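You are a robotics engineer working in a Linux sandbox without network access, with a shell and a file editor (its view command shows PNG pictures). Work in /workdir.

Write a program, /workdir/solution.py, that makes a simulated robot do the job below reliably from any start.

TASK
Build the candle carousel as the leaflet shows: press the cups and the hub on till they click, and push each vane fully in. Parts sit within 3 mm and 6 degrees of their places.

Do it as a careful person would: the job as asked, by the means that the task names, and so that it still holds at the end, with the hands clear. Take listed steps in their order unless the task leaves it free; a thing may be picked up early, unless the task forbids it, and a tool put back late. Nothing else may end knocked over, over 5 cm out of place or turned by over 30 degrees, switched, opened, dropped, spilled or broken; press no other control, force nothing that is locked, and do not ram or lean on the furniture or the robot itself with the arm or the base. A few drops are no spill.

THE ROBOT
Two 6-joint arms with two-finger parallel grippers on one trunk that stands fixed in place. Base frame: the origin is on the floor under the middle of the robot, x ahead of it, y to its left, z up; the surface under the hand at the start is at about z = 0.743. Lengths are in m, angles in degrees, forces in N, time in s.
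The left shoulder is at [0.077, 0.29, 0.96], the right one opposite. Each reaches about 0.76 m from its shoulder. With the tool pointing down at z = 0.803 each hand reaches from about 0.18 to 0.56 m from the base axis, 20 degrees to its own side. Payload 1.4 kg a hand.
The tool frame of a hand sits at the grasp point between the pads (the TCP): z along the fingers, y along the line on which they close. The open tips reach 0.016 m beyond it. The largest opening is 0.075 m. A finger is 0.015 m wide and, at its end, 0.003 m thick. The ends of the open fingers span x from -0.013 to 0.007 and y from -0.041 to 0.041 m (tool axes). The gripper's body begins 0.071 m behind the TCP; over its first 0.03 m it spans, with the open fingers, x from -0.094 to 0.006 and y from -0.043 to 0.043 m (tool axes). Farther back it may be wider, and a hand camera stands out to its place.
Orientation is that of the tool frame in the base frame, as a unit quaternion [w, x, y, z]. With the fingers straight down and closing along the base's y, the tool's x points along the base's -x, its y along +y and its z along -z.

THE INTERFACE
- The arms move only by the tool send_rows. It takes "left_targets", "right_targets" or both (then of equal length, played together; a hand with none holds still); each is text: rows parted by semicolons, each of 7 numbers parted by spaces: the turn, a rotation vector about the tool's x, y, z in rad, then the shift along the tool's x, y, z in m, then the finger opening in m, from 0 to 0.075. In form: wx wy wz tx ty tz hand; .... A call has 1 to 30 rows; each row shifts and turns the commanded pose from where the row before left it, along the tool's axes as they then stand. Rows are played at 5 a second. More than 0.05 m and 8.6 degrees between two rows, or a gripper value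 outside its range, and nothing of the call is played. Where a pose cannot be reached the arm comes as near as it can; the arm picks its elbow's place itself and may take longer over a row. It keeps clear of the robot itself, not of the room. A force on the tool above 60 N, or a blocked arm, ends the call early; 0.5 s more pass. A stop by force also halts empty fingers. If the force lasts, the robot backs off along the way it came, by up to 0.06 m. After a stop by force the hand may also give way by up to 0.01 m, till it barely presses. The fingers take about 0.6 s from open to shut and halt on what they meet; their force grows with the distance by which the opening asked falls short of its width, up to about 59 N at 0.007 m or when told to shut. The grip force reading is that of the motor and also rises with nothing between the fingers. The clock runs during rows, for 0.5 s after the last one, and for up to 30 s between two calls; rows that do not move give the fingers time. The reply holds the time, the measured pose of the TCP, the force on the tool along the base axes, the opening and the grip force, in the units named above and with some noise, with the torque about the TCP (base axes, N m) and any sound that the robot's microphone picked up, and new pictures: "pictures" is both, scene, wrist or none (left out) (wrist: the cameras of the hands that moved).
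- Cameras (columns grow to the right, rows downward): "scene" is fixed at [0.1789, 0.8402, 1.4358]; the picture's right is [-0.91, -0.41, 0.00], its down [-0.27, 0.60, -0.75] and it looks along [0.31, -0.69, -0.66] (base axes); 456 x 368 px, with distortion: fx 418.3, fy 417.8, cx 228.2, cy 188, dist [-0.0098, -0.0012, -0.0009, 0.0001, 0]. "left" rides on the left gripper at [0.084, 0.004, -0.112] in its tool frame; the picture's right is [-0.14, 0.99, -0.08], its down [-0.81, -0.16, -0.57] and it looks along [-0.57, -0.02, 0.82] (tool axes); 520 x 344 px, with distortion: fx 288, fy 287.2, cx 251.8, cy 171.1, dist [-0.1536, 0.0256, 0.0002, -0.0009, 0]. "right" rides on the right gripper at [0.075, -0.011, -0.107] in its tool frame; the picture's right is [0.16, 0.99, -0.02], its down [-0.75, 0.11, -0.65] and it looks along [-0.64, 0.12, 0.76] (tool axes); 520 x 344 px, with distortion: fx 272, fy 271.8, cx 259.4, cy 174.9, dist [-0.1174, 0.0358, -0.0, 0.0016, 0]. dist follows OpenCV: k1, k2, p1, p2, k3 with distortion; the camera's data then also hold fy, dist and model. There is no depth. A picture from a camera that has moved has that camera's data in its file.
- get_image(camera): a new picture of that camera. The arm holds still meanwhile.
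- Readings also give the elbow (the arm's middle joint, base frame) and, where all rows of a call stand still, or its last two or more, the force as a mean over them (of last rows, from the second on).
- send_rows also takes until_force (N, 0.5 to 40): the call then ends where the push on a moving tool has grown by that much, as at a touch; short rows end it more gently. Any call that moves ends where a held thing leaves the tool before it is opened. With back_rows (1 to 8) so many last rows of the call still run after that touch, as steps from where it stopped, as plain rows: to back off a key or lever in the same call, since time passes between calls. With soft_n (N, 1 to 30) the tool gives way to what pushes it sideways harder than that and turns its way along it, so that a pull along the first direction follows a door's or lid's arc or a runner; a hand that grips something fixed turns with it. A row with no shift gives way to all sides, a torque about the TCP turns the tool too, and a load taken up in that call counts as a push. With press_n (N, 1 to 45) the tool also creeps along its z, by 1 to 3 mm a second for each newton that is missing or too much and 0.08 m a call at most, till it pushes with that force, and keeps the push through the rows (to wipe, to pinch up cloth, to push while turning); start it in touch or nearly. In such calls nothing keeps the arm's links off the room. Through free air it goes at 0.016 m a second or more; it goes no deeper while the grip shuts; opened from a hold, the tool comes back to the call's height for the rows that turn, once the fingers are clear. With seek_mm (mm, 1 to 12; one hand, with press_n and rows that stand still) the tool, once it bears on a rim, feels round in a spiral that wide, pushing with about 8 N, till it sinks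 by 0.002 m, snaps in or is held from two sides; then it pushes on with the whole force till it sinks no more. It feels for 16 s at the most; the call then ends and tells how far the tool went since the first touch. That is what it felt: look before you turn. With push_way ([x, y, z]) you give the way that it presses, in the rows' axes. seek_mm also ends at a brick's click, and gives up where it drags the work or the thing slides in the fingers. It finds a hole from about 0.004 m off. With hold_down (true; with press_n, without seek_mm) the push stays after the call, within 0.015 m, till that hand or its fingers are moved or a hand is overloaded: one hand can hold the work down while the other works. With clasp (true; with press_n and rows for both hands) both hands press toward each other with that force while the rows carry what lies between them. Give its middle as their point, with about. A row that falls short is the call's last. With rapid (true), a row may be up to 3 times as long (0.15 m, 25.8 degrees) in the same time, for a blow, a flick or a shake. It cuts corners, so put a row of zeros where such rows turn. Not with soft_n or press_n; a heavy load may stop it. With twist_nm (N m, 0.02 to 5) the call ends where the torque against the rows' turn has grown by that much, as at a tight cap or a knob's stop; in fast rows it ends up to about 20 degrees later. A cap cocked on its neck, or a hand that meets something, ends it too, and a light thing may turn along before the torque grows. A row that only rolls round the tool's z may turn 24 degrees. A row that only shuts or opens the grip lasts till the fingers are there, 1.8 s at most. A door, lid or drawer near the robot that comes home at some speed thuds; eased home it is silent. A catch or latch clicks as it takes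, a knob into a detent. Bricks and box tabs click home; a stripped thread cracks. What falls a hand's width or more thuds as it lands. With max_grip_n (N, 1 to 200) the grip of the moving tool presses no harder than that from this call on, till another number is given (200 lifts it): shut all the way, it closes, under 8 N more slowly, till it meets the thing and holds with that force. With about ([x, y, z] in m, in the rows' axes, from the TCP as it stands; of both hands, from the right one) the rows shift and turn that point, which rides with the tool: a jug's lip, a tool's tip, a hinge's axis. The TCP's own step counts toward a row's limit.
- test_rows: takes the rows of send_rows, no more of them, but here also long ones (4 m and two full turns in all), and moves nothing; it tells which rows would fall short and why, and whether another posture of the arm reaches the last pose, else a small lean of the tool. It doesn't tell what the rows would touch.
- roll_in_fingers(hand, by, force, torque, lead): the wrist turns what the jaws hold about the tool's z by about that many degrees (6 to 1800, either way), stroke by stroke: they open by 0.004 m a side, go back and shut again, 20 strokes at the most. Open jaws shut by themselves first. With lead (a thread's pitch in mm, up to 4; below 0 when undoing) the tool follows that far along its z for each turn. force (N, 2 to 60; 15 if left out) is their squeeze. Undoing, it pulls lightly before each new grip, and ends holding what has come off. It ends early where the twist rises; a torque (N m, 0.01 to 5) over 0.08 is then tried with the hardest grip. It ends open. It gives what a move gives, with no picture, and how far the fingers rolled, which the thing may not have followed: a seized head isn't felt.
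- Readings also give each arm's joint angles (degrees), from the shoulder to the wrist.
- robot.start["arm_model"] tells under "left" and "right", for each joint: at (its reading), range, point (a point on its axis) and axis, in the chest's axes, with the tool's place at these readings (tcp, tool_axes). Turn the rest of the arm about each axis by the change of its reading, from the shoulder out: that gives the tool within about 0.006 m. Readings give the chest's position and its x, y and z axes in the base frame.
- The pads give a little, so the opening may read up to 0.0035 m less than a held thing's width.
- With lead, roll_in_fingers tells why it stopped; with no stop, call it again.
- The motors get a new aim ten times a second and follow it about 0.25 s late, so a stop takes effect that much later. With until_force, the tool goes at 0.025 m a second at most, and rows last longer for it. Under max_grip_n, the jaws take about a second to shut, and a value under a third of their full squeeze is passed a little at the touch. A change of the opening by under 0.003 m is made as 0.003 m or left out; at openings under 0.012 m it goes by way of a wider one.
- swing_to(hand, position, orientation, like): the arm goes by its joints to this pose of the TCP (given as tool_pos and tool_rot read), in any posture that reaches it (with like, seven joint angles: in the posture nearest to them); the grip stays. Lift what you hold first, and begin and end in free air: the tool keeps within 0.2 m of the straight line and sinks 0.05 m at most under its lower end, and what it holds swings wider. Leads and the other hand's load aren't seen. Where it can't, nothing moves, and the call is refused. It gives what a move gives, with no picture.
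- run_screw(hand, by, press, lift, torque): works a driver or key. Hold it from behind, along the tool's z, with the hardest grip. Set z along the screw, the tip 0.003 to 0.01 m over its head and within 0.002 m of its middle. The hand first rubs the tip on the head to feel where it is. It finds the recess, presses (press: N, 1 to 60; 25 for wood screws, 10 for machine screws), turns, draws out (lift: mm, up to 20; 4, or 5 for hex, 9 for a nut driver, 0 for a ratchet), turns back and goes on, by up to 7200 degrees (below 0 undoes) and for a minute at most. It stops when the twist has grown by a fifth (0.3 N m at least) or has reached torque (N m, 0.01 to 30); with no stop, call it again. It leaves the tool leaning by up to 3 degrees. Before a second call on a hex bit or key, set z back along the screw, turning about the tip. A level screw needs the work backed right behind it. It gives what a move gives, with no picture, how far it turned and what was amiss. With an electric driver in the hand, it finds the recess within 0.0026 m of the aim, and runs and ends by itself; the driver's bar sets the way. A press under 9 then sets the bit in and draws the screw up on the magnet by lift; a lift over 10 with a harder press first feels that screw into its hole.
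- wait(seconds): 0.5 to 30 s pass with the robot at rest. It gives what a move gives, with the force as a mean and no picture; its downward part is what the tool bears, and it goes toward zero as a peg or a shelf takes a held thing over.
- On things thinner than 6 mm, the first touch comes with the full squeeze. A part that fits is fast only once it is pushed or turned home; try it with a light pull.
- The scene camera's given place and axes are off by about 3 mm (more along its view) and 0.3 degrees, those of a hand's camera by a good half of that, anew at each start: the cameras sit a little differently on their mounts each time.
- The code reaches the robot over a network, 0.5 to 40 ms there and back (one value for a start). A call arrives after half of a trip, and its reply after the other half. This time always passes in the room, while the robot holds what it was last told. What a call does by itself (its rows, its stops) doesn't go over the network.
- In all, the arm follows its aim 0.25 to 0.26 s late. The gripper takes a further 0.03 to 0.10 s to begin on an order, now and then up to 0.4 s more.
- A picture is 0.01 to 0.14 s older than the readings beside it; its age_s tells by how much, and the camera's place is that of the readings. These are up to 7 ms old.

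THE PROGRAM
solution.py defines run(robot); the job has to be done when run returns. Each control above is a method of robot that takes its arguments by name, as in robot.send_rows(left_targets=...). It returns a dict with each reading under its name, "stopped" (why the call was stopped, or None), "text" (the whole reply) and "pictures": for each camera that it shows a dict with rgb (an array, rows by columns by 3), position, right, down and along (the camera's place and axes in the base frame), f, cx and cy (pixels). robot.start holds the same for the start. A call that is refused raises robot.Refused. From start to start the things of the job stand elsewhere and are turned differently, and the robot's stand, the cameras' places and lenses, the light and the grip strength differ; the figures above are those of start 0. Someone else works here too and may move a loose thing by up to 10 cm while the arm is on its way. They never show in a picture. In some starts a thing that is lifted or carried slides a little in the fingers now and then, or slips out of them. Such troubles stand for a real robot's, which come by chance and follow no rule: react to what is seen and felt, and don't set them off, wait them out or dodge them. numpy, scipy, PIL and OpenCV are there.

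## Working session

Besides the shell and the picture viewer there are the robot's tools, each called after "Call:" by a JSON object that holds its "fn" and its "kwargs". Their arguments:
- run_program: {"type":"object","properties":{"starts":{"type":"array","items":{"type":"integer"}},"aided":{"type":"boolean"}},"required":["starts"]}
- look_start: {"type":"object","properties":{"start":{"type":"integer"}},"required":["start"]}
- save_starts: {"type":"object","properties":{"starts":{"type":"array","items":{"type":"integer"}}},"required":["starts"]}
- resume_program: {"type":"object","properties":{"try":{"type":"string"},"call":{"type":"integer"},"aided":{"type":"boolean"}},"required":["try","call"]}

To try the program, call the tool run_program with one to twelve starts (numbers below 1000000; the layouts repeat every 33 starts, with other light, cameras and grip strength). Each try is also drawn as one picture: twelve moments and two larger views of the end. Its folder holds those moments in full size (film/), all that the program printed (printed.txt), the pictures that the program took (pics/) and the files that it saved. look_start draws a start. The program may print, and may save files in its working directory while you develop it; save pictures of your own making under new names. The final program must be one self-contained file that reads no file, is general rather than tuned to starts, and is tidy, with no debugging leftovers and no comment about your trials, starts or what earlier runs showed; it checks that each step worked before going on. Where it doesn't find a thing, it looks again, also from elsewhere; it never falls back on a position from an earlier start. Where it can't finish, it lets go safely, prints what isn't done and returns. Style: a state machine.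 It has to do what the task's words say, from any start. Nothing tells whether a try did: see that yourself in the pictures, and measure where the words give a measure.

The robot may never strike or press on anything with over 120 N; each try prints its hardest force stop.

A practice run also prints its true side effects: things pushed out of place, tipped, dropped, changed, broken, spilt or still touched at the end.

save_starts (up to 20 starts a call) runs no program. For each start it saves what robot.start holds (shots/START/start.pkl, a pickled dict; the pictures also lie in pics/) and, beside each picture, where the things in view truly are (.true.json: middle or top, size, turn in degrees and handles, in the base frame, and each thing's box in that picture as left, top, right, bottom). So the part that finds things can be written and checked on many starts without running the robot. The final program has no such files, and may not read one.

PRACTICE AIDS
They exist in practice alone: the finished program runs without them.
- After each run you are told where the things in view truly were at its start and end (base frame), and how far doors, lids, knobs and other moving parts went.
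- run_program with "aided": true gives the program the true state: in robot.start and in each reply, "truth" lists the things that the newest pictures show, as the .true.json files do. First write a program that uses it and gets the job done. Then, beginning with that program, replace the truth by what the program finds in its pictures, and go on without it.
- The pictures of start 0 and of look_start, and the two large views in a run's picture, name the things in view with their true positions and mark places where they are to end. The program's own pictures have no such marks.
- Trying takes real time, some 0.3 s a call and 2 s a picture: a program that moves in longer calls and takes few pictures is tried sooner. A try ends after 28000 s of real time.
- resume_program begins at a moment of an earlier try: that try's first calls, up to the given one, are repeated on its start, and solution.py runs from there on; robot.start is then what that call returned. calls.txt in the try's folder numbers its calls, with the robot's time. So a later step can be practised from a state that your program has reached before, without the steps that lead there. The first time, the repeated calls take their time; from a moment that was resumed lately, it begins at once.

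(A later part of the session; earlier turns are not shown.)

```bash
cd /workdir && cat src/h_jobs.py
```

```text
# ---------------------------------------------------------------------------
# Choosing the next job. Costs are rough measures of risk; 1 is about one more grip.
# ---------------------------------------------------------------------------

FULL_SQUEEZE, TAPER_SQUEEZE, LIGHT_SQUEEZE = 200, 15, 5
Job = namedtuple("Job", "manner arm part grip goal")
Prod = namedtuple("Prod", "arm vane start stroke")


class Grip(namedtuple("Grip", "tool width cost squeeze room sink swivels", defaults=[FULL_SQUEEZE, 18 * MM, 0.0, True])):
    """A way to hold a part. The tool's pose is in the part's frame; from there it may sink onto the support."""

    @property
    def opening(self):
        return self.width + self.room


# For each round part: the fingertips' height and reach past the axis, the width there (all in mm), a cost, and the
# squeeze. Tapered parts shoot out of a hard grip.
GRIP_PLACES = {
    "foot": [(32, 6, 5.4, 0, FULL_SQUEEZE)],
    "cup": [(18.5, 2, 23, 0, FULL_SQUEEZE)],
    "candle": [(26, 7, 18, 0, FULL_SQUEEZE), (48, 3, 18, 0.6, FULL_SQUEEZE)],
    "spindle": [(130, 8, 18, 0, FULL_SQUEEZE)],
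    "fir": [(9, 3, 29, 0, FULL_SQUEEZE), (26.5, 3, 24.2, 1.5, TAPER_SQUEEZE), (39.5, 3, 17, 2.0, TAPER_SQUEEZE)],
    "hub": [(31.5, 3, 22, 0, FULL_SQUEEZE)],
}
PITCHES = np.array([-55, -40, -25, 5, 13, 21, 29, 37, 45, 52, 58, 63, 68]) * DEG
# The height and the width at which a fallen part is taken from any side.
WAISTS = {"cup": (13.5, 36), "candle": (42, 18), "spindle": (110, 18), "fir": (17, 29), "hub": (39, 22)}
SPINS = turn(EZ, np.arange(24) * 15 * DEG)
SHUT_TIPS = np.concatenate([HAND_PIECES[0].skin(MM) * (1, way, 1) for way in (1, -1)])
FINGER_FACES = [((-9, 0, 7), (-24, 0, 19)), ((6.6, 0, 7), (24, 0, -1)), ((-1, 4, 7), (0, 24, 4)), ((-1, -4, 7), (0, -24, 4))]
BACK = pose(-45 * MM * EZ)
HOVER = 32 * MM
HOOK_ROOM = 4.5 * MM
FIRM_PUSH = 46
NEVER = 99.0
REGRIP = 2.5


def corner_grips(scale, yaw):
    """Grips across a vane where it is widest, the hand looking toward the heading yaw."""
    return [Grip(hand_pose(np.array((86 * scale, 0, 3 + 3 * abs(lean))) * MM, yaw, lean) @ pose(np.array((-2.5 - 4 * lean, 0, -16)) * MM),
                 43.5 * scale * MM, 4 * (lean - 8 * DEG) ** 2 - 1.3, room=9 * MM, sink=8 * MM) for lean in np.arange(-16, 33, 8) * DEG]


def body_grips(kind, scale):
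    return [Grip(hand_pose(EZ * (height * scale + past * np.cos(pitch) + 4 * abs(np.sin(pitch))) * MM, 0, pitch)
                 @ pose((-3 * MM, 0, (past - 16) * MM)), width * scale * MM, cost + abs(pitch - 30 * DEG) / (100 * DEG), squeeze)
            for height, past, width, cost, squeeze in GRIP_PLACES[kind] for pitch in PITCHES]


def grips_of(kind, scale):
    """The grips with which a part can be fitted. A cup tips under a hard push unless both fingertips stand flat on its dish."""
    if kind == "vane":
        return corner_grips(scale, np.pi)
    if kind == "cup":
        return [Grip(hand_pose((14 * scale + 2) * MM * EZ, 0, lean) @ pose(np.array((-2.5 - 20 * lean, 0, -16)) * MM),
                     23 * scale * MM, (lean / (5 * DEG)) ** 2, FULL_SQUEEZE, 7 * MM, 8 * MM, False) for lean in np.array([0, 3, 5]) * DEG]
    return body_grips(kind, scale)


def spare_grips(part):
    """Further grips, for moving a part that stands or lies awkwardly."""
    if part.kind == "vane":
        return corner_grips(part.scale, 0)
    height, width = np.multiply(WAISTS[part.kind], part.scale * MM)
    return body_grips(part.kind, part.scale) * (part.kind == "cup") + [
        Grip(hand_pose(height * EZ, 0, pitch) @ pose((-2 * MM, 0, -12 * MM)), width, REGRIP, room=12 * MM)
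        for pitch in np.arange(-180, 180, 8) * DEG if part.fallen and abs(abs(pitch) - tilt_of(part.pose)) < 55 * DEG]


def hooks_of(vane, pull):
    """The ways to set the fingertips behind a vane's long edge, each with the pose into which it turns the vane.

    Both tips side by side set that edge square to the pull; shut and sideways they reach farther.
    """
    side, hooks = -np.sign(vane.pose[:3, 1] @ pull), []
    edge = pose(np.array((74, 19.4 * side, 0)) * vane.scale * MM, EZ * side * 102.3 * DEG)
    square = pose((vane.pose @ edge)[:3, 3], EZ * heading(-pull))
    for pitch, roll in itertools.product(np.arange(20, 61, 5) * DEG, (0, -90 * DEG, 90 * DEG)):
        tool = hand_pose((0, 14 * MM * side, -6 * MM), 0, pitch, roll) @ pose(-FINGER_TIP[0] + 4.5 * MM * EX * bool(roll))
        points = carry(tool, SHUT_TIPS)
        tool = square @ nudged(tool, (HOOK_ROOM - points[abs(points[:, 2]) < 2 * MM, 0].min()) * EX)
        hooks.append((Grip(inverse(vane.pose) @ tool, 0.0, pitch + abs(roll), room=24 * MM * (not roll)),
                      vane.pose if roll else square @ inverse(edge)))
    return hooks


def prods_of(vane):
    """Poses that set a face of the shut fingers before the outer end of a fitted vane, their costs, and the stroke that pushes it in.

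    A drooping vane jams unless its end is lifted on the way.
    """
    seat, run_up = vane.seat, max(vane.seat.way_left(vane), 0) + 9 * MM
    way = 0.5 * EZ - seat.outward
    start = pose(carry(seat.pose, 0.1 * vane.scale * EX) - 3 * MM * EZ - run_up * way, EZ * heading(seat.outward)) @ turn(EY, 4 * DEG)
    rolls, tools = np.arange(-75, 46, 15) * DEG, []
    for point, normal in FINGER_FACES:
        face, across = pose(np.multiply(point, MM)), unit(np.cross(EZ, normal))
        face[:3, :3] = np.c_[-unit(np.array(normal)), across, unit(np.cross(across, normal))]
        tools.append(start @ turn(EX, -rolls) @ inverse(face))
    return np.concatenate(tools), np.tile((rolls + 0.2) ** 2, len(tools)), (run_up + 7 * MM) * way


def clear_of_each_other(prods):
    (centres, radii), (others, sizes) = (prod.arm.balls_at(prod.arm.calibration.posture(prod.start)[0]) for prod in prods)
    return (length(centres[:, None] - others) - radii[:, None] - sizes).min() > ARM_GAP + 35 * MM


def fewest_touches(vanes, touches):
    """The cheapest choice among touches, each a cost and one or two prods, that serves the vanes as far as they can be reached."""
    if not vanes:
        return 0, []
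    cost, rest = fewest_touches(vanes[1:], touches)
    choices = [(cost + 15, rest)]
    for extra, prods in touches:
        served = {prod.vane for prod in prods}
        if vanes[0] in served and served <= set(vanes):
            cost, rest = fewest_touches([vane for vane in vanes if vane not in served], touches)
            choices.append((cost + extra + 3, [prods] + rest))
    return min(choices, key=lambda choice: choice[0])


def easiest(space, tools, costs, way_out, to_see=None, pressing=False, limit=NEVER):
    """Of tool poses to work in, come to and leave again: the cost and the number of the best."""
    arm = space.arm
    postures, margins = zip(*(arm.calibration.posture(poses) for poses in (tools, tools @ BACK, pose(way_out) @ tools)))
    postures, margin = np.array(postures), np.min(margins, 0)
    costs = costs + (postures[0, :, 4:] ** 2) @ (0.5, 0.1) + np.clip(1 - margin / (10 * DEG), 0, 1) + NEVER * (margin < 1.5 * DEG)
    if pressing:
        costs = costs + (np.maximum(FIRM_PUSH - arm.lasting_push(postures[0]), 0) / 12) ** 2
    least, best = NEVER, 0
    for number in np.argsort(costs):
        if costs[number] >= min(least, limit):
            break
        gap = space.gaps(postures[:, number], 10 * MM).min()
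        cost = costs[number] + (10 * MM - gap) / (4 * MM) + NEVER * (gap < 2 * MM)
        if cost < least and to_see is not None:
            cost += space.hidden(to_see, tools[number])
        if pressing and cost < least:
            posture = postures[0, number]
            cost += 3 * (not space.allows(posture - arm.calibration.values[0] + np.outer((10, 22, 34, FIRM_PUSH), arm.bend(posture))))
        if cost < least:
            least, best = cost, number
    return least, best


def spins_of(kind):
    return SPINS[:1] if kind == "vane" else SPINS


def seating(space, seat, grips, limit=NEVER):
    """The best of the grips for bringing a part onto a seat: cost, grip, and the part's turn on the seat."""
    grips, spins = [grip for grip in grips if grip.cost < NEVER] or grips, spins_of(seat.kind)
    tools = np.concatenate([nudged(seat.pose, 3 * MM * EZ * (not seat.base)) @ spins @ grip.tool for grip in grips])
    shut = ROOT_SKIN[ROOT_SKIN[:, 2] < -20 * MM] + EY * min(grip.width for grip in grips) / 2
    space.load(max(grip.opening for grip in grips)).add(np.r_[shut, shut * (1, -1, 1)])
    cost, number = easiest(space, tools, np.repeat([grip.cost for grip in grips], len(spins)), seat.outward * (seat.depth + HOVER),
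                           seat.entrance, bool(seat.base) and FITTINGS[seat.kind].clicks, limit)
    return cost, grips[number // len(spins)], spins[number % len(spins)]


def cheapest(options):
    cost, choice = min(options, key=lambda option: option[0], default=(NEVER, None))
    return choice if cost < NEVER else None


class Planner:
    def __init__(self, bench):
        self.bench, self.site, self.whim = bench, None, 0.0

    def varied(self, grips):
        """After setbacks the costs are shaken, so that the same thing is not tried again and again."""
        return [grip._replace(cost=grip.cost + self.whim * self.bench.random.random()) for grip in grips]

    def pickings(self, arm, part, at=None, without=(), spare=()):
        """Each grip, turned round the part as suits the arm best, with the cost of taking the part that way."""
        space, spins, found = self.bench.space(arm, [part, *without], True), spins_of(part.kind), []
        for grip in self.varied([*grips_of(part.kind, part.scale), *spare]):
            tools = (part.pose if at is None else at) @ spins @ grip.tool
            cost, number = easiest(space.load(grip.opening), tools, grip.cost + 2 * abs(tools[:, 2, 1]), 20 * MM * EZ)
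            found.append(grip._replace(tool=spins[number] @ grip.tool, cost=cost))
        return found

    def choose_site(self):
        """Where the foot should stand: near both arms, clear of the vanes, with few parts in its way there."""
        bench, foot = self.bench, self.bench.foot
        small = bench.loose("cup", "candle", "spindle", "fir", "hub")
        sites = np.r_[[foot.place[:2]], grid((0.36, -0.25), (0.7, 0.2), 0.01)]
        paths = np.linspace(foot.place[:2], sites, 12)
        fixed = cKDTree(bench.points([*foot.family(), *small])[:, :2]).query(paths)[0]
        costs = NEVER * ((bench.inside(sites) < 0.07) | (fixed.min(0) < min(0.125 * bench.scale, fixed[0, 0] - MM)))
        costs += 0.7 * (length(sites - sites[0]) > 0) + length(sites - sites[0])
        costs += sum(self.obstructs(part, paths) for part in small)
        reaches = np.array([length(sites - shoulder(side)[:2]) for side in SIDES])
        costs += (np.maximum(reaches.min(0) - 0.45, 0) / 0.03) ** 2 + ((np.maximum(reaches - 0.52, 0) / 0.06) ** 2).sum(0)
        for vane in bench.loose("vane"):
            costs += (np.maximum(0.3 - length(sites - vane.middle()[:2]), 0) / 0.04) ** 2
        return sites[costs.argmin()]

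    def obstructs(self, part, paths):
        """For each path of the foot, whether it comes closer to the part than is safe."""
        gaps = cKDTree(part.skin()[::4, :2]).query(paths)[0] - 0.112 * self.bench.scale
        return gaps.min(0) < np.minimum(10 * MM, gaps[0] - MM)

    def spots(self, part, near):
        """Free places on the table for a part, with costs; those at a handy distance from the given arms are cheap."""
        bench = self.bench
        places, skin = grid((0.26, -0.5), (0.66, 0.5), 0.01), SKINS[part.kind] - SKINS[part.kind].mean(0)
        radius = length(skin[:, :2 + part.fallen]).max() * part.scale
        room = cKDTree(bench.points([part])[::3, :2]).query(places)[0] - radius
        lane = np.linspace(bench.foot.place[:2], bench.foot.place[:2] if self.site is None else self.site, 12)
        room = np.minimum(room, cKDTree(lane).query(places)[0] - 0.125 * bench.scale - radius)
        costs = np.maximum(0.06 - room, 0) / 0.03 + NEVER * ((room < 0.015) | (bench.inside(places) < min(radius, 0.04)))
        costs += sum((abs(length(places - shoulder(arm.side)[:2]) - 0.42) / 0.12) ** 2 for arm in near)
        for _ in range(8):
            place = places[costs.argmin()]
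            if costs.min() < NEVER:
                yield costs.min(), np.array([*place, bench.table])
            costs = costs + NEVER * (length(places - place) < 0.05)

    def berths(self, part, arm, taker):
        """Seats on the table, with costs. A fallen part that cannot be stood up at once is laid crosswise before the taker."""
        tilts = [tilt for tilt in RESTING_TILTS[part.kind] if tilt * DEG < tilt_of(part.pose) + 25 * DEG or part is arm.held]
        for (cost, place), (stage, tilt) in itertools.product(self.spots(part, {arm, taker}), enumerate(tilts)):
            for yaw in (100, 140, 180, 220, 260) if part.kind == "vane" else (100, 260) if tilt else (0,):
                at = pose(place, EZ * (taker.bearing(place) + yaw * DEG)) @ resting_pose(part.kind, tilt * DEG, part.scale)
                yield cost + 2 * REGRIP * stage, Seat(part.kind, None, at)

    def way_down(self, space, grips):
        """A berth for the part in the hand, and its turn there. If the hand has no room over the table, it lets go a little above."""
        arm = space.arm
        for drop in (0, 4 * MM, 9 * MM):
            berths = [(extra, Seat(berth.kind, None, nudged(berth.pose, drop * EZ))) for extra, berth in self.berths(arm.held, arm, arm)]
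            ways = [(extra, berth, *seating(space, berth, grips)) for extra, berth in berths]
            way = cheapest((extra + cost, (berth, spin)) for extra, berth, cost, _, spin in ways if drop or tilt_of(berth.pose) < DEG)
            if way:
                return way
        raise Setback(f"no place for the {arm.held.kind}")

    def shift(self, part, taker=None):
        """Jobs, with costs, that put the part on a free spot, which the taker reaches if there is one."""
        least = NEVER
        for arm in self.bench.arms:
            grips, space = self.pickings(arm, part, spare=spare_grips(part)), self.bench.space(arm, [part], True)
            for extra, berth in self.berths(part, arm, taker or arm) if min(grip.cost for grip in grips) < NEVER else ():
                cost, grip, _ = seating(space, berth, grips, least - extra)
                if cost + extra < least:
                    spare = spare_grips(part) if tilt_of(berth.pose) > DEG else ()
                    again = min(grip.cost for grip in self.pickings(taker or arm, part, berth.pose, spare=spare))
                    if again < (NEVER if spare else REGRIP - 1):
                        least = min(least, cost + extra + max(again, 0))
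                        yield cost + extra + max(again, 0), Job("carry", arm, part, grip, berth)

    def unblock(self, part):
        """Jobs that take away a neighbour which keeps the hands from the part."""
        for other in self.bench.loose("cup", "candle", "spindle", "fir", "hub"):
            if other is not part and length(other.place - part.place) < 0.25:
                if min(grip.cost for arm in self.bench.arms for grip in self.pickings(arm, part, without=[other])) < NEVER:
                    yield from self.shift(other)

    def slide(self, part, goal, manner="slide", grips=None, arms=None):
        """Jobs that move the part to the goal without lifting it."""
        path, spins = line(part.pose, goal, 0.03), spins_of(part.kind)
        for arm in arms or self.bench.arms:
            start, way = (self.bench.space(arm, without, True) for without in ([part], part.family()))
            for grip in self.varied(grips or grips_of(part.kind, part.scale)):
                tools = path[:, None] @ spins @ grip.tool
                postures, margins = (np.array(column) for column in zip(*map(arm.calibration.posture, tools)))
                costs = grip.cost + postures[-1, :, 4:] ** 2 @ (0.5, 0.1) + NEVER * (margins.min(0) < 3 * DEG)
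                costs += NEVER * ~arm.reaches(tools[-1] @ BACK)
                for number in np.flatnonzero(costs < NEVER):
                    costs[number] += NEVER * (way.load(grip.opening).gaps(postures[1:, number], 6 * MM).min() < 4 * MM)
                cost, number = easiest(start.load(grip.opening), tools[0], costs, 0 * EZ)
                yield cost, Job(manner, arm, part, grip._replace(tool=spins[number] @ grip.tool), goal)

    def spin(self, part, angle):
        """Jobs that turn the part by the angle, or by as much of it as one grip can."""
        angle /= np.ceil(abs(angle) / (91 * DEG))
        for share in (1, 0.5):
            for cost, job in self.slide(part, part.pose @ turn(EZ, share * angle), "twirl" if part.seat else "slide"):
                yield cost / share + 1 / share, job

    def rake(self, vane, arm):
        """Jobs that draw a vane along the rails to where the arm can take it."""
        frame, first, last = self.bench.rails
        toward = np.sign((shoulder(arm.side) - vane.place) @ frame[:3, 1])
        now = carry(inverse(frame), vane.place)[1]
        others = cKDTree(np.concatenate([part.skin()[::3] for part in self.bench.parts if part is not vane]))
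        hooks = [(hook, left) for hook, left in hooks_of(vane, toward * frame[:3, 1]) if arm.reaches(vane.pose @ hook.tool)]
        for distance in np.arange(0.005, toward * ((last if toward > 0 else first) - now) + 0.012, 0.01):
            stroke, again = toward * distance * frame[:3, 1], {}
            for hook, left in hooks:
                end = nudged(left, stroke)
                if (hook.room or 0.02 < distance < 0.06) and others.query(carry(end, SKINS["vane"][::5] * vane.scale))[0].min() > 8 * MM:
                    if hook.room not in again:
                        again[hook.room] = min(REGRIP + 0.5, *(grip.cost for grip in self.pickings(arm, vane, end)))
                    for cost, job in self.slide(vane, nudged(vane.pose, stroke), "rake", [hook], [arm]):
                        yield cost + 2 * again[hook.room] - 2 * distance, job._replace(goal=(stroke, end))

    def touches(self, vanes):
        """The ways to push one of the vanes in with one hand, or two of them against each other with both hands, with costs."""
        singles = []
        for arm in self.bench.arms:
            space = self.bench.space(arm, (), True).load(0)
            for vane in vanes:
                tools, costs, stroke = prods_of(vane)
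                costs = costs + self.whim * self.bench.random.random(len(costs)) + NEVER * ~arm.reaches(pose(stroke) @ tools)
                cost, number = easiest(space, tools, costs, 0 * EZ)
                singles += [(cost, Prod(arm, vane, tools[number], stroke))] if cost < NEVER else []
        return [(cost, [prod]) for cost, prod in singles] + [
            (cost + more + 0.5 * one.vane.seat.outward @ two.vane.seat.outward + 4 * self.whim, [one, two])
            for (cost, one), (more, two) in itertools.combinations(singles, 2)
            if one.arm is not two.arm and one.vane.seat.outward @ two.vane.seat.outward < 0 and clear_of_each_other([one, two])]

    def prod(self, vanes):
        """The job that pushes these vanes home, or else one that turns them into better reach."""
        hub, options = vanes[0].seat.base, []
        start = hub.pose
        for angle in np.array([0, 15, -15, 30, 90, -90]) * DEG:
            hub.pose = start @ turn(EZ, angle)
            cost, touches = fewest_touches(vanes, self.touches(vanes))
            hub.pose = start
            if touches and all(cost + REGRIP < least for least, _ in options):
                job = cheapest(self.spin(hub, angle)) if angle else Job("prod", None, hub, None, touches)
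                options += [(cost + REGRIP * bool(angle), job)] if job else []
        return cheapest(options)

    def fetch(self, parts, arm):
        """Jobs that bring one of the parts to where the arm can take it well."""
        jobs = [option for part in parts for option in self.shift(part, arm)]
        jobs += [option for part in parts if part.kind == "vane" for option in self.rake(part, arm)]
        return jobs if cheapest(jobs) else [option for part in parts for option in self.unblock(part)]

    def best_turn(self, table, seats, arm, grips, limit):
        """The cost of seating a part with one of the grips, if below the limit, and the turn that the table needs first."""
        start, least, best = table.pose, NEVER, 0
        step = 360 if FITTINGS[seats[0].kind].count == 1 else 90 if table is self.bench.foot else 15
        for angle in np.outer(np.arange(0, 181, step), (DEG, -DEG)).ravel()[1:]:
            effort = bool(angle) + abs(angle) / (180 * DEG)
            if effort + min(grip.cost for grip in grips) < min(least, limit) - 0.2:
                table.pose = start @ turn(EZ, angle)
                space = self.bench.space(arm, (), True)
                cost = effort + min(seating(space, seat, grips, min(least, limit) - effort)[0] for seat in seats)
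                if cost < min(least, limit) - 0.2:
                    least, best = cost, angle
        table.pose = start
        return least, best

    def options(self, kind, parts):
        """Costs of the ways to fit one of these parts, each with a function that gives its first job."""
        bench, seats, found, pickings = self.bench, self.bench.free_seats(kind), [], {}
        table = bench.foot if kind == "candle" else seats[0].base
        for arm in bench.arms:
            space, pickings[arm] = bench.space(arm, (), True), [self.pickings(arm, part) for part in parts]
            for (part, grips), seat in itertools.product(zip(parts, pickings[arm]), seats):
                cost, grip, _ = seating(space, seat, grips)
                found.append((cost, lambda job=Job("carry", arm, part, grip, seat): job))
        for arm in bench.arms:
            grips = [min(alike, key=lambda grip: grip.cost) for alike in zip(*pickings[arm])]
            cost, angle = self.best_turn(table, seats, arm, grips, min(cost for cost, _ in found))
            job = cheapest(self.spin(table, angle)) if angle else None
            found += [(cost, lambda job=job: job)] if job else []
        regrip, limit = REGRIP * (1 + min(part.shifts for part in parts)), min(cost for cost, _ in found)
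        handy = [grip._replace(cost=max(grip.cost, 0) + regrip) for grip in grips_of(kind, bench.scale)]
        return found + [(self.best_turn(table, seats, arm, handy, limit)[0], lambda arm=arm: cheapest(self.fetch(parts, arm)))
                        for arm in bench.arms]

    def next_job(self, kind):
        bench, foot = self.bench, self.bench.foot
        if self.site is None:
            self.site = self.choose_site()
        if bench.loose("spindle") and length(self.site - foot.place[:2]) > 15 * MM:
            lane = np.linspace(foot.place[:2], self.site, 12)
            blocking = [part for part in bench.loose("cup", "candle", "spindle", "fir", "hub") if self.obstructs(part, lane)]
            moves = [option for part in blocking for option in self.shift(part)]
            # On its way the foot is turned, so that a gap between the candles will face the nearer arm.
            toward = min((shoulder(side)[:2] - self.site for side in SIDES), key=length)
            angle = wrap(heading(toward) - heading(foot.pose[:3, 0]) - 45 * DEG, 90 * DEG)
            goal = nudged(foot.pose, [*(self.site - foot.place[:2]), 0], EZ * angle)
            job = cheapest(moves if blocking else self.slide(foot, goal))
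            if job:
                return job
        self.site = foot.place[:2]
        groups = [bench.loose(kind)]
        if kind == "vane":
            # The row beside the carousel goes first, before fitted vanes hang over it.
            gaps = [abs((vane.middle() - foot.place) @ bench.rails[0][:3, 0]) for vane in groups[0]]
            groups.insert(0, [vane for vane, gap in zip(groups[0], gaps) if gap < min(gaps) + 0.06])
        plans = (plan for parts in groups for cost, plan in sorted(self.options(kind, parts), key=lambda option: option[0]) if cost < NEVER)
        return next(filter(None, (plan() for plan in plans)), None)
```

```bash
cd /workdir && sed -n 1,260p src/i_task.py
```

```text
# ---------------------------------------------------------------------------
# The state machine. Each state is a method that returns the next state.
# ---------------------------------------------------------------------------

PATIENCE = 10
MOST_JOBS = 110
MOST_TOURS = 4
MOST_AUDITS = 3
LIGHT_PUSH = 1.5


class Builder:
    def __init__(self, robot):
        self.bench = Bench(robot)
        self.planner = Planner(self.bench)
        self.job, self.arm, self.part = None, None, None
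        self.seat, self.spin, self.watched, self.caught = None, None, [], False
        self.setbacks, self.jobs, self.misses, self.tours, self.audits = 0, 0, 0, 0, 0
        self.slack, self.proud = [], []

    def run(self):
        state = self.survey
        while state:
            try:
                state = state()
            except Setback as setback:
                print(f"Setback in '{state.__name__}': {setback}")
                self.setbacks += 1
                state = None if state == self.finish else self.recover if self.setbacks < PATIENCE + 3 else self.finish
        undone = [f"{count} x {kind} not fitted" for kind, count in self.bench.undone().items()]
        undone += [f"a {part.kind} is not fully home" for part in self.proud]
        print(f"Not done: {', '.join(undone)}." if undone else "The carousel is built.")

    def go_on(self):
        return self.carry if self.arm and self.arm.held else self.choose

    # Looking and choosing

    def survey(self):
        bench = self.bench
        self.tours += 1
        if self.tours > MOST_TOURS:
            self.setbacks, bench.unseen_height = max(self.setbacks, PATIENCE), 0.0
            return self.go_on()
        overview = Overview(bench.tour(8 * DEG * (self.tours > 1)))
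        if bench.foot:
            bench.find_foot(overview)
        else:
            bench.get_bearings(overview)
        if not bench.foot or bench.foot in bench.astray():
            return self.survey
        for kind, fitting in FITTINGS.items():
            while len(bench.all(kind)) < fitting.count and bench.trace(kind, overview):
                pass
        bench.unseen_height = 0.0
        return self.go_on()

    def search(self):
        """Find a part that is not where it was, with the hands kept above it wherever it may be."""
        bench, part, views = self.bench, self.bench.astray()[0], []
        place = np.array([*part.middle()[:2], bench.table])
        bench.unseen_height = np.ptp(np.concatenate([member.skin() for member in part.family()])[:, 2])
        if part is bench.foot:
            self.planner.site = None
        else:
            bench.parts.remove(part)
        for arm in bench.arms:
            bench.rise(arm, max(bench.table + bench.unseen_height + 0.05 - arm.tool[2, 3], 0))
        for arm in bench.nearest_arms(place):
            views += bench.look_around(arm, place, 0.3, (60, 60, 60))
            overview = Overview(views, place[:2] - 0.25, place[:2] + 0.25)
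            bench.miss(part)
            if bench.find_foot(overview) if part is bench.foot else bench.trace(part.kind, overview):
                bench.unseen_height = 0.0
                return self.search if bench.astray() else self.go_on()
        return self.survey

    def choose(self):
        bench = self.bench
        kind = bench.next_kind()
        self.jobs += 1
        if self.jobs > MOST_JOBS or self.setbacks >= PATIENCE:
            return self.finish
        if bench.astray():
            return self.search
        if not kind and not self.slack:
            return self.audit
        self.planner.whim = min(0.3 * self.setbacks, 1.0)
        self.job = self.planner.prod(self.slack) if self.slack else None
        if not self.job and not bench.loose(kind):
            return self.survey if kind else self.finish
        self.job = self.job or self.planner.next_job(kind)
        if not self.job:
            bench.miss(bench.loose(kind)[0])
            raise Setback(f"no way to fit a {kind}")
        self.arm, self.part = self.job.arm, self.job.part
        self.seat, self.misses, self.watched = self.job.goal if self.job.manner == "carry" else None, 0, []
        return self.prod if self.job.manner == "prod" else self.approach

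    # Taking and moving a part

    def approach(self):
        bench, arm, part, grip = self.bench, self.arm, self.part, self.job.grip
        bench.rest(arm.other)
        arm.spread()
        views = bench.look_at(arm, (part.pose @ grip.tool)[:3, 3], distance=0.22) if not part.seat else []
        bench.confirm(part, views, 4)
        arm.opening = grip.opening
        bench.move(arm, part.pose @ grip.tool @ BACK)
        views.append(bench.look(arm))
        bench.confirm(part, views, 3)
        arm.glide(part.pose @ grip.tool @ between(np.eye(4), BACK, 0.4))
        views.append(arm.look())
        bench.confirm(part, views, 2)
        arm.settle(part.pose @ grip.tool)
        return {"rake": self.rake, "twirl": self.twirl}.get(self.job.manner, self.grasp)

    def grasp(self):
        arm, part = self.arm, self.part
        if self.job.grip.sink:
            arm.glide(nudged(part.pose @ self.job.grip.tool, -self.job.grip.sink * EZ), 2 * MM)
        arm.shut(self.job.grip.squeeze)
        self.take()
        return self.lift if self.job.manner == "carry" else self.slide

    def take(self):
        """Make sure that the fingers have closed on the part."""
        arm, part = self.arm, self.part
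        if not -5.5 * MM < arm.width - self.job.grip.width < 4 * MM or self.empty():
            self.bench.miss(part)
            raise Setback(f"the fingers closed to {arm.width / MM:.0f} mm, which does not suit the {part.kind}")
        arm.held, arm.hold = part, inverse(arm.tool) @ part.pose

    def empty(self):
        return self.arm.width < 0.3 * self.job.grip.width

    def slide(self):
        arm = self.arm
        arm.follow(arm.calibration.posture(line(self.part.pose, self.job.goal, 6 * MM) @ inverse(arm.hold))[0])
        arm.settle(self.job.goal @ inverse(arm.hold), 2 * MM, 3)
        return self.release

    def twirl(self):
        """Turn the spindle by a light and brief grip, since fitted vanes creep outward while it is touched."""
        arm = self.arm
        arm.shut(LIGHT_SQUEEZE, 1)
        self.take()
        arm.follow(arm.calibration.posture(line(self.part.pose, self.job.goal, 20 * MM)[1:] @ inverse(arm.hold))[0])
        return self.release

    def rake(self):
        """Draw a vane nearer by its far edge, pressing down so that the slanting fingers do not ride up over it."""
        arm, (stroke, end) = self.arm, self.job.goal
        path = line(arm.tool, nudged(arm.tool, stroke + (HOOK_ROOM + 8 * MM) * unit(stroke)), 5 * MM)[1:]
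        arm.follow(arm.calibration.posture(path)[0], LIGHT_PUSH * np.tan(tilt_of(arm.tool)) * EZ)
        self.part.pose = end
        return self.release

    def prod(self):
        """Push vanes home. Any touch shakes the others outward while it lasts, so the touches are few and brief."""
        for prods in self.job.goal:
            self.bench.rest(prods[0].arm.other)
            leads = []
            for arm, vane, start, stroke in prods:
                arm.opening = 0.0
                self.bench.move(arm, start @ BACK)
                arm.settle(start, 2 * MM)
                leads.append(arm.leads(arm.calibration.posture(pose([stroke, stroke, stroke + 15 * MM * vane.seat.outward]) @ start)[0]))
            prods[0].arm.drive(*leads)
            for arm, vane, _, _ in prods:
                vane.pose = vane.seat.pose
                self.slack.remove(vane)
                self.withdraw(arm)
        return self.choose if self.slack else self.audit

    def lift(self):
        self.arm.glide(nudged(self.arm.tool, 20 * MM * EZ), 6 * MM)
        self.bench.rise(self.arm, 0.07)
        return self.carry

    def check_hold(self, views):
        """See how the part sits in the fingers; it may have slid or turned between the pads."""
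        arm, part = self.arm, self.part
        if self.empty():
            raise Setback(f"the {part.kind} has left the fingers")
        trials = []
        for shift, doubt in ((0, 2), (0, 6), (-18, 6), (-36, 6)):
            trial = Part(part.kind, nudged(part.pose, shift * MM * EZ), part.scale)
            ways = freedoms((doubt, 1.5, doubt), np.multiply((1.5, doubt, 1.5), self.job.grip.swivels), axes=arm.tool[:3, :3])
            trials.append((0.04 * len(trials) - fit({trial: ways}, views, self.bench.besides(part))[0], trial))
        part.pose = cheapest(trials).pose
        arm.hold = inverse(arm.tool) @ part.pose

    def carry(self):
        bench, arm, part = self.bench, self.arm, self.part
        self.check_hold([bench.look(arm)])
        bench.rest(arm.other)
        space, grips = bench.space(arm), [self.job.grip._replace(tool=inverse(arm.hold), cost=0)]
        cost, _, self.spin = seating(space, self.seat, grips)
        if cost >= NEVER or self.misses > 3 or self.setbacks >= PATIENCE:
            self.seat, self.spin = self.planner.way_down(space, grips)
            self.setbacks += 1
        else:
            bench.check()
        bench.move(arm, self.over_seat(self.seat.depth + HOVER))
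        return self.sight if self.seat.base else self.set_down

    def set_down(self):
        self.check_hold([self.arm.look()])
        self.arm.settle(self.over_seat(10 * MM), 2 * MM)
        self.arm.glide(self.over_seat(-3 * MM), 2 * MM)
        return self.release

    # Fitting it

    def over_seat(self, out):
        """The tool's pose with the part this far out of its seat."""
        return nudged(self.seat.pose @ self.spin, out * self.seat.outward) @ inverse(self.arm.hold)

    def way_left(self):
        """How far the part is out of its seat. Under a push the arm gives more than its motors tell."""
        return self.seat.way_left(self.part) + GIVE * self.arm.pushing

    def sight(self):
        bench, arm, base = self.bench, self.arm, self.seat.base
        views = [bench.look(arm)]
        bench.check()
        self.caught, arm.claims = False, [arm.calibration.posture(self.over_seat(0))[0]]
        try:
            watching = bench.look_at(arm.other, self.seat.entrance, views + self.watched[-1:], 0.17, 25 * DEG)
        finally:
            arm.claims = []
        self.watched += watching
        views += watching
        self.check_hold(views)
        if base.kind == "hub" or self.part.kind == "fir":
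            follow_turn(base, views, bench.besides(base))
        if fit({base: freedoms((3, 3, 2), (0, 0, 2))}, views, bench.besides(base), 1.5 * MM)[0] < 0.3:
            bench.miss(base)
        bench.check()
        return self.align

    def measure(self, base_doubt, doubt):
        """Fit the part and its base to the pictures of both hands. Tells how well the part shows."""
        arm, part, base = self.arm, self.part, self.seat.base
        views = [arm.look()] + ([arm.other.look()] if self.watched else [])
        ways = {base: freedoms((base_doubt, base_doubt, 1), (0, 0, 0.3 if base.kind == "foot" else base_doubt)),
                part: freedoms([doubt] * 3, [doubt * self.job.grip.swivels] * 3)}
        scores = fit(ways, views, self.bench.parts + self.bench.arms, 1.5 * MM)
        arm.hold = inverse(arm.tool) @ part.pose if arm.held else arm.hold
        return scores[1]

    def align(self):
        for clearance in (12, 5, 4, 4):
            self.arm.settle(self.over_seat(self.seat.depth + clearance * MM), (0.6 + 0.1 * clearance) * MM, 3)
            expected = self.part.place - self.seat.mouth
            if self.measure(1.5, 1.5) < 0.25:
                raise Setback(f"the {self.part.kind} does not show over its seat")
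```

```bash
cd /workdir && sed -n 261,500p src/i_task.py; cat dev/hook.py dev/ed.py
```

```text
            if clearance < 10 and length(self.part.place - self.seat.mouth - expected) < 1.2 * MM:
                break
        self.arm.settle(self.over_seat(self.seat.depth + 3 * MM), 0.6 * MM)
        self.arm.sounds = ""
        return self.insert

    def sway(self):
        """How far the part follows when it is drawn from side to side under a light push."""
        aside, places = ring(self.arm.bearing(self.part.place) + 90 * DEG), []
        for shifts in ((3, 6, 8), (5, 2, -1, -4, -6, -8), (0, 0)):
            self.arm.rub(self.over_seat(self.seat.depth), -LIGHT_PUSH * EZ, np.outer(shifts, aside * MM))
            places.append(self.part.place @ aside)
        return places[0] - places[1]

    def rub(self):
        shifts = strokes(5 * MM, 20, 0) if self.part.kind == "vane" else strokes(8.5 * MM, 50, 0.15)
        self.arm.rub(self.over_seat(self.way_left()), -LIGHT_PUSH * self.seat.outward, shifts @ self.seat.axes)

    def has_caught(self):
        """A cup hardly sinks before it clicks, but its stud keeps it from swaying. The hub gives way to a vane that has not gone in."""
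        if self.part.kind == "cup":
            return self.sway() < 9 * MM
        if self.part.kind == "vane":
            self.measure(3, 0.5)
        return self.way_left() < self.seat.depth - 4 * MM

    def insert(self):
        """Bring the part into the mouth of its seat, rubbing it about if it comes to stand on the rim."""
        for rubbing in (False, True):
            if rubbing:
                self.rub()
            self.arm.glide(self.over_seat(max(self.seat.depth - (8 + 3 * rubbing) * MM, -2 * MM * rubbing)), 1.5 * MM)
            self.caught = self.has_caught()
            if self.caught:
                return self.slide_in if self.part.kind == "vane" else self.lower
        return self.back_out

    def slide_in(self):
        self.arm.glide(self.over_seat(-3 * MM), 2 * MM)
        self.measure(3, 0.5)
        if self.way_left() > 5 * MM:
            self.rub()
            self.measure(3, 0.5)
        if self.way_left() > 10 * MM:
            return self.back_out
        self.arm.glide(self.over_seat(self.way_left() + MM), 1.5 * MM)
        return self.release

    def lower(self):
        arm, part = self.arm, self.part
        part.pose = nudged(part.pose, (self.seat.mouth - part.place) * (1, 1, 0))
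        arm.hold = inverse(arm.tool) @ part.pose
        out = self.way_left()
        while out > 0 and self.way_left() < out + 3 * MM:
            out = max(out - 6 * MM, 0)
            arm.glide(self.over_seat(out), 2 * MM)
        return self.press

    def is_home(self):
        if FITTINGS[self.part.kind].clicks:
            return "snap" in self.arm.sounds or "click" in self.arm.sounds
        return self.way_left() < 3.4 * MM

    def work_in(self, force):
        """Push on the part, and rock it if that is not enough. Tells how far it went."""
        arm, before = self.arm, self.way_left()
        steady = min(force, arm.lasting_push(arm.posture))
        surge = np.interp(range(10), (3, 5, 6, 8), (steady, force, force, steady))
        for forces, rocking in (([steady] * 3, 0), (surge, np.clip(0.025 * force, 0.15, 0.3 + 0.2 * min(self.misses, 2))), ([steady] * 2, 0)):
            arm.push(self.over_seat(max(self.way_left(), 0)), forces, rocking)
            if self.is_home() and not rocking:
                break
        return before - self.way_left()

    def press(self):
        if FITTINGS[self.part.kind].clicks:
            self.watched = []
            self.bench.rest(self.arm.other)
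        for force in (5, 12, 20, 28, 35, 42, 48, 54) if FITTINGS[self.part.kind].clicks else (4, 7, 12, 18):
            while self.work_in(force) > 4 * MM and not self.is_home():
                pass
            if self.is_home():
                self.arm.ease()
                return self.release
        self.arm.ease()
        return self.back_out

    def base_clings(self, rise):
        """Whether a light base has come along with the part that was raised off it."""
        base = self.seat.base
        trial, views = Part(base.kind, base.pose, base.scale), [self.arm.look()]
        for doubt in (0.4 * rise / MM, 1.5):
            share = fit({trial: freedoms((3, 3, doubt), (doubt / 3, doubt / 3, 1))}, views, self.bench.besides(base))[0]
        return share > 0.4 and (trial.seats[base.seats.index(self.seat)].mouth - self.seat.mouth)[2] > rise / 2

    def back_out(self):
        """Draw the part out for a new try, unless it sits on its pin and only has to be pressed again."""
        arm, seat, clicks = self.arm, self.seat, FITTINGS[self.seat.kind].clicks
        print(f"The {self.part.kind} did not go home; trying again.")
        self.misses += 1
        if clicks and self.caught and (self.is_home() or self.misses % 3 and self.has_caught()):
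            return self.press
        if clicks and self.way_left() < seat.depth + 3 * MM:
            self.measure(5, 0.5)
            start = arm.tool
            arm.glide(nudged(start, (seat.depth + 7 * MM) * EZ), 1.5 * MM)
            self.caught = self.base_clings(arm.tool[2, 3] - start[2, 3])
            if self.caught:
                arm.glide(start, 1.5 * MM)
                return self.lower if self.misses < PATIENCE else self.finish
        self.caught = False
        arm.glide(nudged(arm.tool, (seat.depth + HOVER - self.way_left()) * seat.outward), 2 * MM)
        return self.sight if self.misses < 4 else self.carry

    def release(self):
        self.let_go(self.arm)
        return self.inspect if self.seat and self.seat.base else self.review

    def let_go(self, arm):
        arm.held = None
        if arm.opening == 0 and arm.width > 2 * MM:
            arm.fingers(arm.width + min(self.job.grip.room + MM, 14 * MM))
        self.withdraw(arm)

    def withdraw(self, arm):
        for share in (1, 0.6, 0.3):
            away = arm.tool @ between(np.eye(4), BACK, share)
            if arm.reaches(away, 0):
                arm.glide(away, 6 * MM)
                return

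    # Checking

    def review(self):
        """See where a part has come to stand that was set down, slid or turned."""
        bench, arm, part = self.bench, self.arm, self.part
        if self.seat:
            part.pose, part.shifts = self.seat.pose @ self.spin, part.shifts + 1
        views = [arm.look()]
        arm.spread()
        views += bench.look_at(arm, part.middle(), views, 0.22, 35 * DEG)
        follow_turn(part, views, bench.parts)
        bench.confirm(part, views, 4)
        return self.choose

    def inspect(self):
        """See whether the part has stayed in its seat with the fingers off it."""
        bench, part, seat = self.bench, self.part, self.seat
        if part.kind != "vane":
            part.pose = seat.pose @ self.spin
        if self.measure(2.5, 2.5) < 0.3 and not FITTINGS[part.kind].clicks:
            bench.confirm(part, bench.look_around(self.arm, part.middle(), 0.2, (50, 35)), 3)
        elif self.way_left() > 4 * MM and part.kind in ("candle", "spindle", "fir"):
            if self.misses < 4:
                return self.regrip
            self.proud.append(part)
        part.seat, seat.part, part.pose = seat, part, seat.pose @ self.spin
        self.setbacks, self.tours, self.audits = 0, 1, 0
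        print(f"A {part.kind} is fitted.")
        return self.audit if part.kind == "vane" else self.roll_call if bench.next_kind() == "hub" else self.choose

    def regrip(self):
        arm = self.arm
        arm.settle(self.part.pose @ inverse(arm.hold))
        arm.shut(self.job.grip.squeeze)
        arm.held = self.part
        return self.back_out

    def audit(self):
        """Look the fan over. Its vanes sit loosely, and work on the others shakes them outward, so at the end all are pushed home again."""
        bench, hub = self.bench, self.bench.all("hub")[0]
        views = [view for arm in bench.arms for view in bench.look_around(arm, hub.place - 0.03 * EZ, 0.3, (70, 35))]
        follow_turn(hub, views, bench.parts)
        for vane in hub.riders():
            if follow_creep(vane, views, bench.parts) < 0.3:
                bench.unseat(vane)
        ways = {vane: freedoms((2, 1, 1), (1, 1, 1), axes=vane.pose[:3, :3]) for vane in hub.riders()}
        fit({hub: freedoms((2, 2, 1.5), (0.5, 0.5, 1)), **ways}, views, bench.parts)
        self.slack = [vane for vane in ways if vane.seat.way_left(vane) > (9 if bench.undone() else 3.8) * MM]
        self.proud = [part for part in self.proud if part.kind != "vane"] + self.slack
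        self.audits += 1
        if self.audits > MOST_AUDITS:
            self.slack = []
        elif not bench.undone() and (self.slack or self.audits == 1):
            self.slack = list(ways)
        bench.check()
        return self.choose if bench.undone() or self.slack else self.roll_call

    def roll_call(self):
        """Make sure that the candles and firs still stand in their seats, before the fan is built over them and after."""
        bench, foot = self.bench, self.bench.foot
        views = [view for arm in bench.arms for view in bench.look_around(arm, foot.place + 0.06 * EZ, 0.3, (35, 35))]
        hubs = [(hub, hub.pose) for hub in bench.all("hub")]
        fit({foot: freedoms((8, 8, 1), (0, 0, 4))}, views, bench.besides(foot))
        follow_turn(bench.all("spindle")[0], views, bench.parts)
        for hub, at in hubs:
            hub.pose = at
        for part in bench.all("candle") + bench.all("fir"):
            trial, showing = Part(part.kind, part.pose, part.scale), bench.showing(part, views)
            if showing and fit({trial: freedoms((3, 3, 1), (1, 1, 1))}, showing, bench.besides(part))[0] < 0.3:
                bench.unseat(part)
        bench.check()
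        return self.choose if bench.undone() else self.finish

    # Setbacks and the end

    def recover(self):
        bench, arm = self.bench, self.arm
        for each in bench.arms:
            each.relax()
        if arm and arm.held and self.empty():
            bench.miss(arm.held)
            arm.held = None
        if arm and arm.held and self.seat:
            if self.seat.base and length(self.part.place - self.seat.mouth) < self.seat.depth + 15 * MM:
                return self.back_out
            self.misses += 1
            bench.rise(arm, HOVER)
        elif arm:
            self.arm = None
            self.let_go(arm)
        return self.survey if not bench.foot else self.search if bench.astray() else self.go_on()

    def finish(self):
        for arm in self.bench.arms:
            if arm.held:
                arm.relax()
                self.bench.rise(arm, min(self.bench.table + 7 * MM - arm.held.skin()[:, 2].min(), 0))
                self.let_go(arm)
        for arm in self.bench.arms:
            self.bench.rest(arm)


def run(robot):
    Builder(robot).run()


import pickle, time, sys, traceback
np.set_printoptions(precision=1, suppress=True, linewidth=200)
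OUT = open('dev.txt', 'w'); VF = open('views.pkl', 'wb'); NOW = dict(t=0, calls=0, views=0)
def say(*a): _print(*a, file=OUT, flush=True)
_print = print
def print(*a): _print(*a); say('##', *a)
def snapshot(B): return [(p.kind, p.pose, p.scale, p.seat and (B.parts.index(p.seat.base), p.seat.base.seats.index(p.seat))) for p in B.parts]
def vanes(T):
    T = T.get('things') if isinstance(T, dict) else T
    if not T: return
    at = lambda t: np.array(t['centre']) * 1000
    c = [at(t) for t in T if 'hub' in t['name']] or [at(t) for t in T if 'spindle' in t['name']]; V = [at(t) - c[0] for t in T if c and 'vane' in t['name'] and at(t)[2] > 900 and length((at(t) - c[0])[:2]) < 85]
    if len(V) >= 4:
        for _ in range(3):
            V = np.array(V); h = np.arctan2(V[:, 1], V[:, 0]); r = length(V[:, :2]); e = wrap(h - h[0], 60 * DEG)
            V = V - [*np.linalg.lstsq(np.c_[-np.sin(h), np.cos(h), r], e * r, rcond=None)[0][:2], 0]
        V = list(V)
    if V: say('      true vanes t%.0f' % NOW['t'], 'hub' * any('hub' in t['name'] for t in T), *['%.0f:%.1f' % (heading(v) / DEG, length(v[:2]) - 65.6 * NOW['B'].bench.scale) for v in sorted(V, key=heading)])
def look(self):
    self.stay(1); r = self.robot.get_image(camera=self.side); v = View(r['pictures'][self.side], self); v.truth = r.get('truth'); v.number = NOW['views']; NOW['views'] += 1; NOW['calls'] += 1
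    d = {k: x for k, x in v.__dict__.items() if k not in ('colour', 'free', 'calibration', 'rgb')}; d['side'] = self.side; d['parts'] = snapshot(NOW['B'].bench)
    d['other'] = (self.other.tool, self.other.width); pickle.dump(d, VF); VF.flush(); return v
Arm.look = look
_call = Arm._call
def call(self, name, **a):
    r = _call(self, name, **a); NOW['t'] = r['time_s']; NOW['calls'] += 1
    odd = {k: v for k, v in r.items() if k not in self.robot.start and 'mean' not in k and 'allow' not in k and k not in ('truth', 'stops so far')}
    if odd: say('   !!', r['time_s'], odd)
    return r
Arm._call = call
_fit = fit
def fit(doubts, views, *a, **k):
    who = sys._getframe(1).f_code.co_name; before = [p.pose for p in doubts]; s = _fit(doubts, views, *a, **k)
    if who in ('confirm', 'measure', 'sight', 'check_hold', 'roll_call') or (who == 'likeness' and s[0] < 0.36 and sys._getframe(3).f_code.co_name in ('confirm', 'look')) or (who == 'find_standing' and NOW['views'] > 28):
        say('      fit', who, [v.number for v in views], *['%s %.2f %s %s' % (p.kind, x, (p.pose - b)[:3, 3] * 1000, rotvec_of(p.pose @ inverse(b)) / DEG) for p, b, x in zip(doubts, before, s)])
    return s
_push = Arm.push
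def push(self, at, forces, rocking=0.0):
    _push(self, at, forces, rocking); say('      push %.0f %.1f left %.1f' % (max(forces), rocking, NOW['B'].way_left() * 1000), self.force)
Arm.push = push
_follow_turn = follow_turn
def follow_turn(part, views, others):
    b = part.pose; _follow_turn(part, views, others)
    if part.seats: say('      turn', part.kind, '%.1f' % (rotvec_of(part.pose @ inverse(b))[2] / DEG))
def wrap_state(name):
    f = getattr(Builder, name)
    def g(self):
        NOW['B'] = self; B = self.bench
        if name == 'choose':
            pickle.dump(dict(parts=snapshot(B), cals={a.side: a.calibration.values for a in B.arms}, site=self.planner.site, **{k: getattr(B, k) for k in ('clutter', 'table', 'scale', 'borders', 'rails')}), open('state_%d.pkl' % NOW['calls'], 'wb'))
        n = f(self); x = ''
        if name == 'choose' and n == self.prod: x = 'PRODS ' + ' '.join('+'.join('%s%.0f' % (p.arm.side[0], heading(p.vane.seat.outward) / DEG) for p in t) for t in self.job.goal)
        elif name == 'choose' and n == self.approach:
            j = self.job; T = j.part.pose @ j.grip.tool; G = j.goal.pose if j.manner == 'carry' else T if j.manner == 'prod' else j.goal[1] if j.manner == 'rake' else j.goal
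            x = 'JOB %s %s %s %s -> %s%s pitch %.0f cost %.1f' % (j.manner, j.arm.side, j.part.kind, j.part.place * 1000, G[:3, 3] * 1000, ' turn %.0f' % (rotvec_of(G @ inverse(j.part.pose))[2] / DEG) if j.manner in ('slide', 'twirl') else '', np.arccos(np.clip(-T[2, 2], -1, 1)) / DEG, j.grip.cost)
        elif name == 'grasp': x = 'width %.1f of %.1f' % (self.arm.width * 1000, self.job.grip.width * 1000)
        elif name == 'approach': x = 'miss %s' % ((inverse(self.part.pose @ self.job.grip.tool) @ self.arm.tool)[:3, 3] * 1000)
        elif name == 'audit': x = str(np.array([p.seat.way_left(p) for p in B.all('vane') if p.seat]) * 1000) + str(np.array([heading(p.seat.outward) for p in B.all('vane') if p.seat]) / DEG)
        elif name in ('search', 'survey'): x = 'parts %d' % len(B.parts)
        elif name == 'carry': D = self.arm.hold @ self.job.grip.tool; x = 'hold %s %s' % ((carry(D, PINCH) - PINCH) * 1000, rotvec_of(D) / DEG)
        elif name in ('sight', 'align', 'insert', 'press', 'slide_in', 'lower'): x = rel(self)
        say(('' if name == 'choose' else '  ') + name, 't%.0f c%d' % (NOW['t'], NOW['calls']), x); return n
    g.__name__ = name; setattr(Builder, name, g)
def rel(b):
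    S = b.seat.pose @ b.spin; D = inverse(S) @ b.part.pose; R = np.eye(3) if b.part.kind == 'vane' else S[:3, :3]
    return 'rel %s %s' % (R @ D[:3, 3] * 1000, R @ rotvec_of(D) / DEG)
_measure = Builder.measure
def measure(self, *a): s = _measure(self, *a); say('    seen', rel(self)); return s
Builder.measure = measure
_sway, _rub = Builder.sway, Builder.rub
def sway(self): r = rel(self); s = _sway(self); say('    sway %.1f' % (s * 1000), r); return s
def rub(self): r = rel(self); _rub(self); say('    rub', r, rel(self))
Builder.sway, Builder.rub = sway, rub
_audit = Builder.audit
def audit(self):
    if 'truth' in self.bench.arms[0].robot.start: say('   scene'); vanes(self.bench.arms[0].robot.get_image(camera='scene').get('truth')); NOW['calls'] += 1
    return _audit(self)
Builder.audit = audit
for name in 'survey search choose approach grasp slide lift carry set_down sight align insert press slide_in lower roll_call twirl back_out release review inspect recover finish audit rake prod regrip'.split():
    if hasattr(Builder, name): wrap_state(name)
def resume(robot, path):
    S = pickle.load(open('/workdir/runs/' + path, 'rb')); robot.start['pictures'] = {s: robot.get_image(camera=s)['pictures'][s] for s in SIDES}; b = NOW['B'] = Builder(robot); B = b.bench
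    for A in B.arms: A.calibration.adopt(S['cals'][A.side]); A.opening = min(A.width, WIDE_OPEN)
    B.parts = [Part(*p[:3]) for p in S['parts']]; b.planner.site = S['site']; b.tours = 1; B.foot = B.all('foot')[0]; B.unseen_height = 0.0
    for p, q in zip(B.parts, S['parts']):
        if q[3]: p.seat = B.parts[q[3][0]].seats[q[3][1]]; p.seat.part = p
    for k in ('clutter', 'table', 'scale', 'borders', 'rails'): setattr(B, k, S[k])
    survey = b.survey
    def first(): b.survey = survey; return b.choose
    b.survey = first; return b
def sub(f,a,b):
    f='/workdir/src/'+[n for n in __import__('os').listdir('/workdir/src') if n.startswith(f+'_')][0]
    s=open(f).read(); assert s.count(a)==1,(f,a,s.count(a)); open(f,'w').write(s.replace(a,b))
def cut(f,a,b,new):
    """replace from the start of a up to (not including) b; b=None: to the end"""
    f='/workdir/src/'+[n for n in __import__('os').listdir('/workdir/src') if n.startswith(f+'_')][0]
    s=open(f).read(); assert s.count(a)==1,(f,a,s.count(a)); i=s.index(a); j=len(s) if b is None else s.index(b,i+1); open(f,'w').write(s[:i]+new+s[j:])
```

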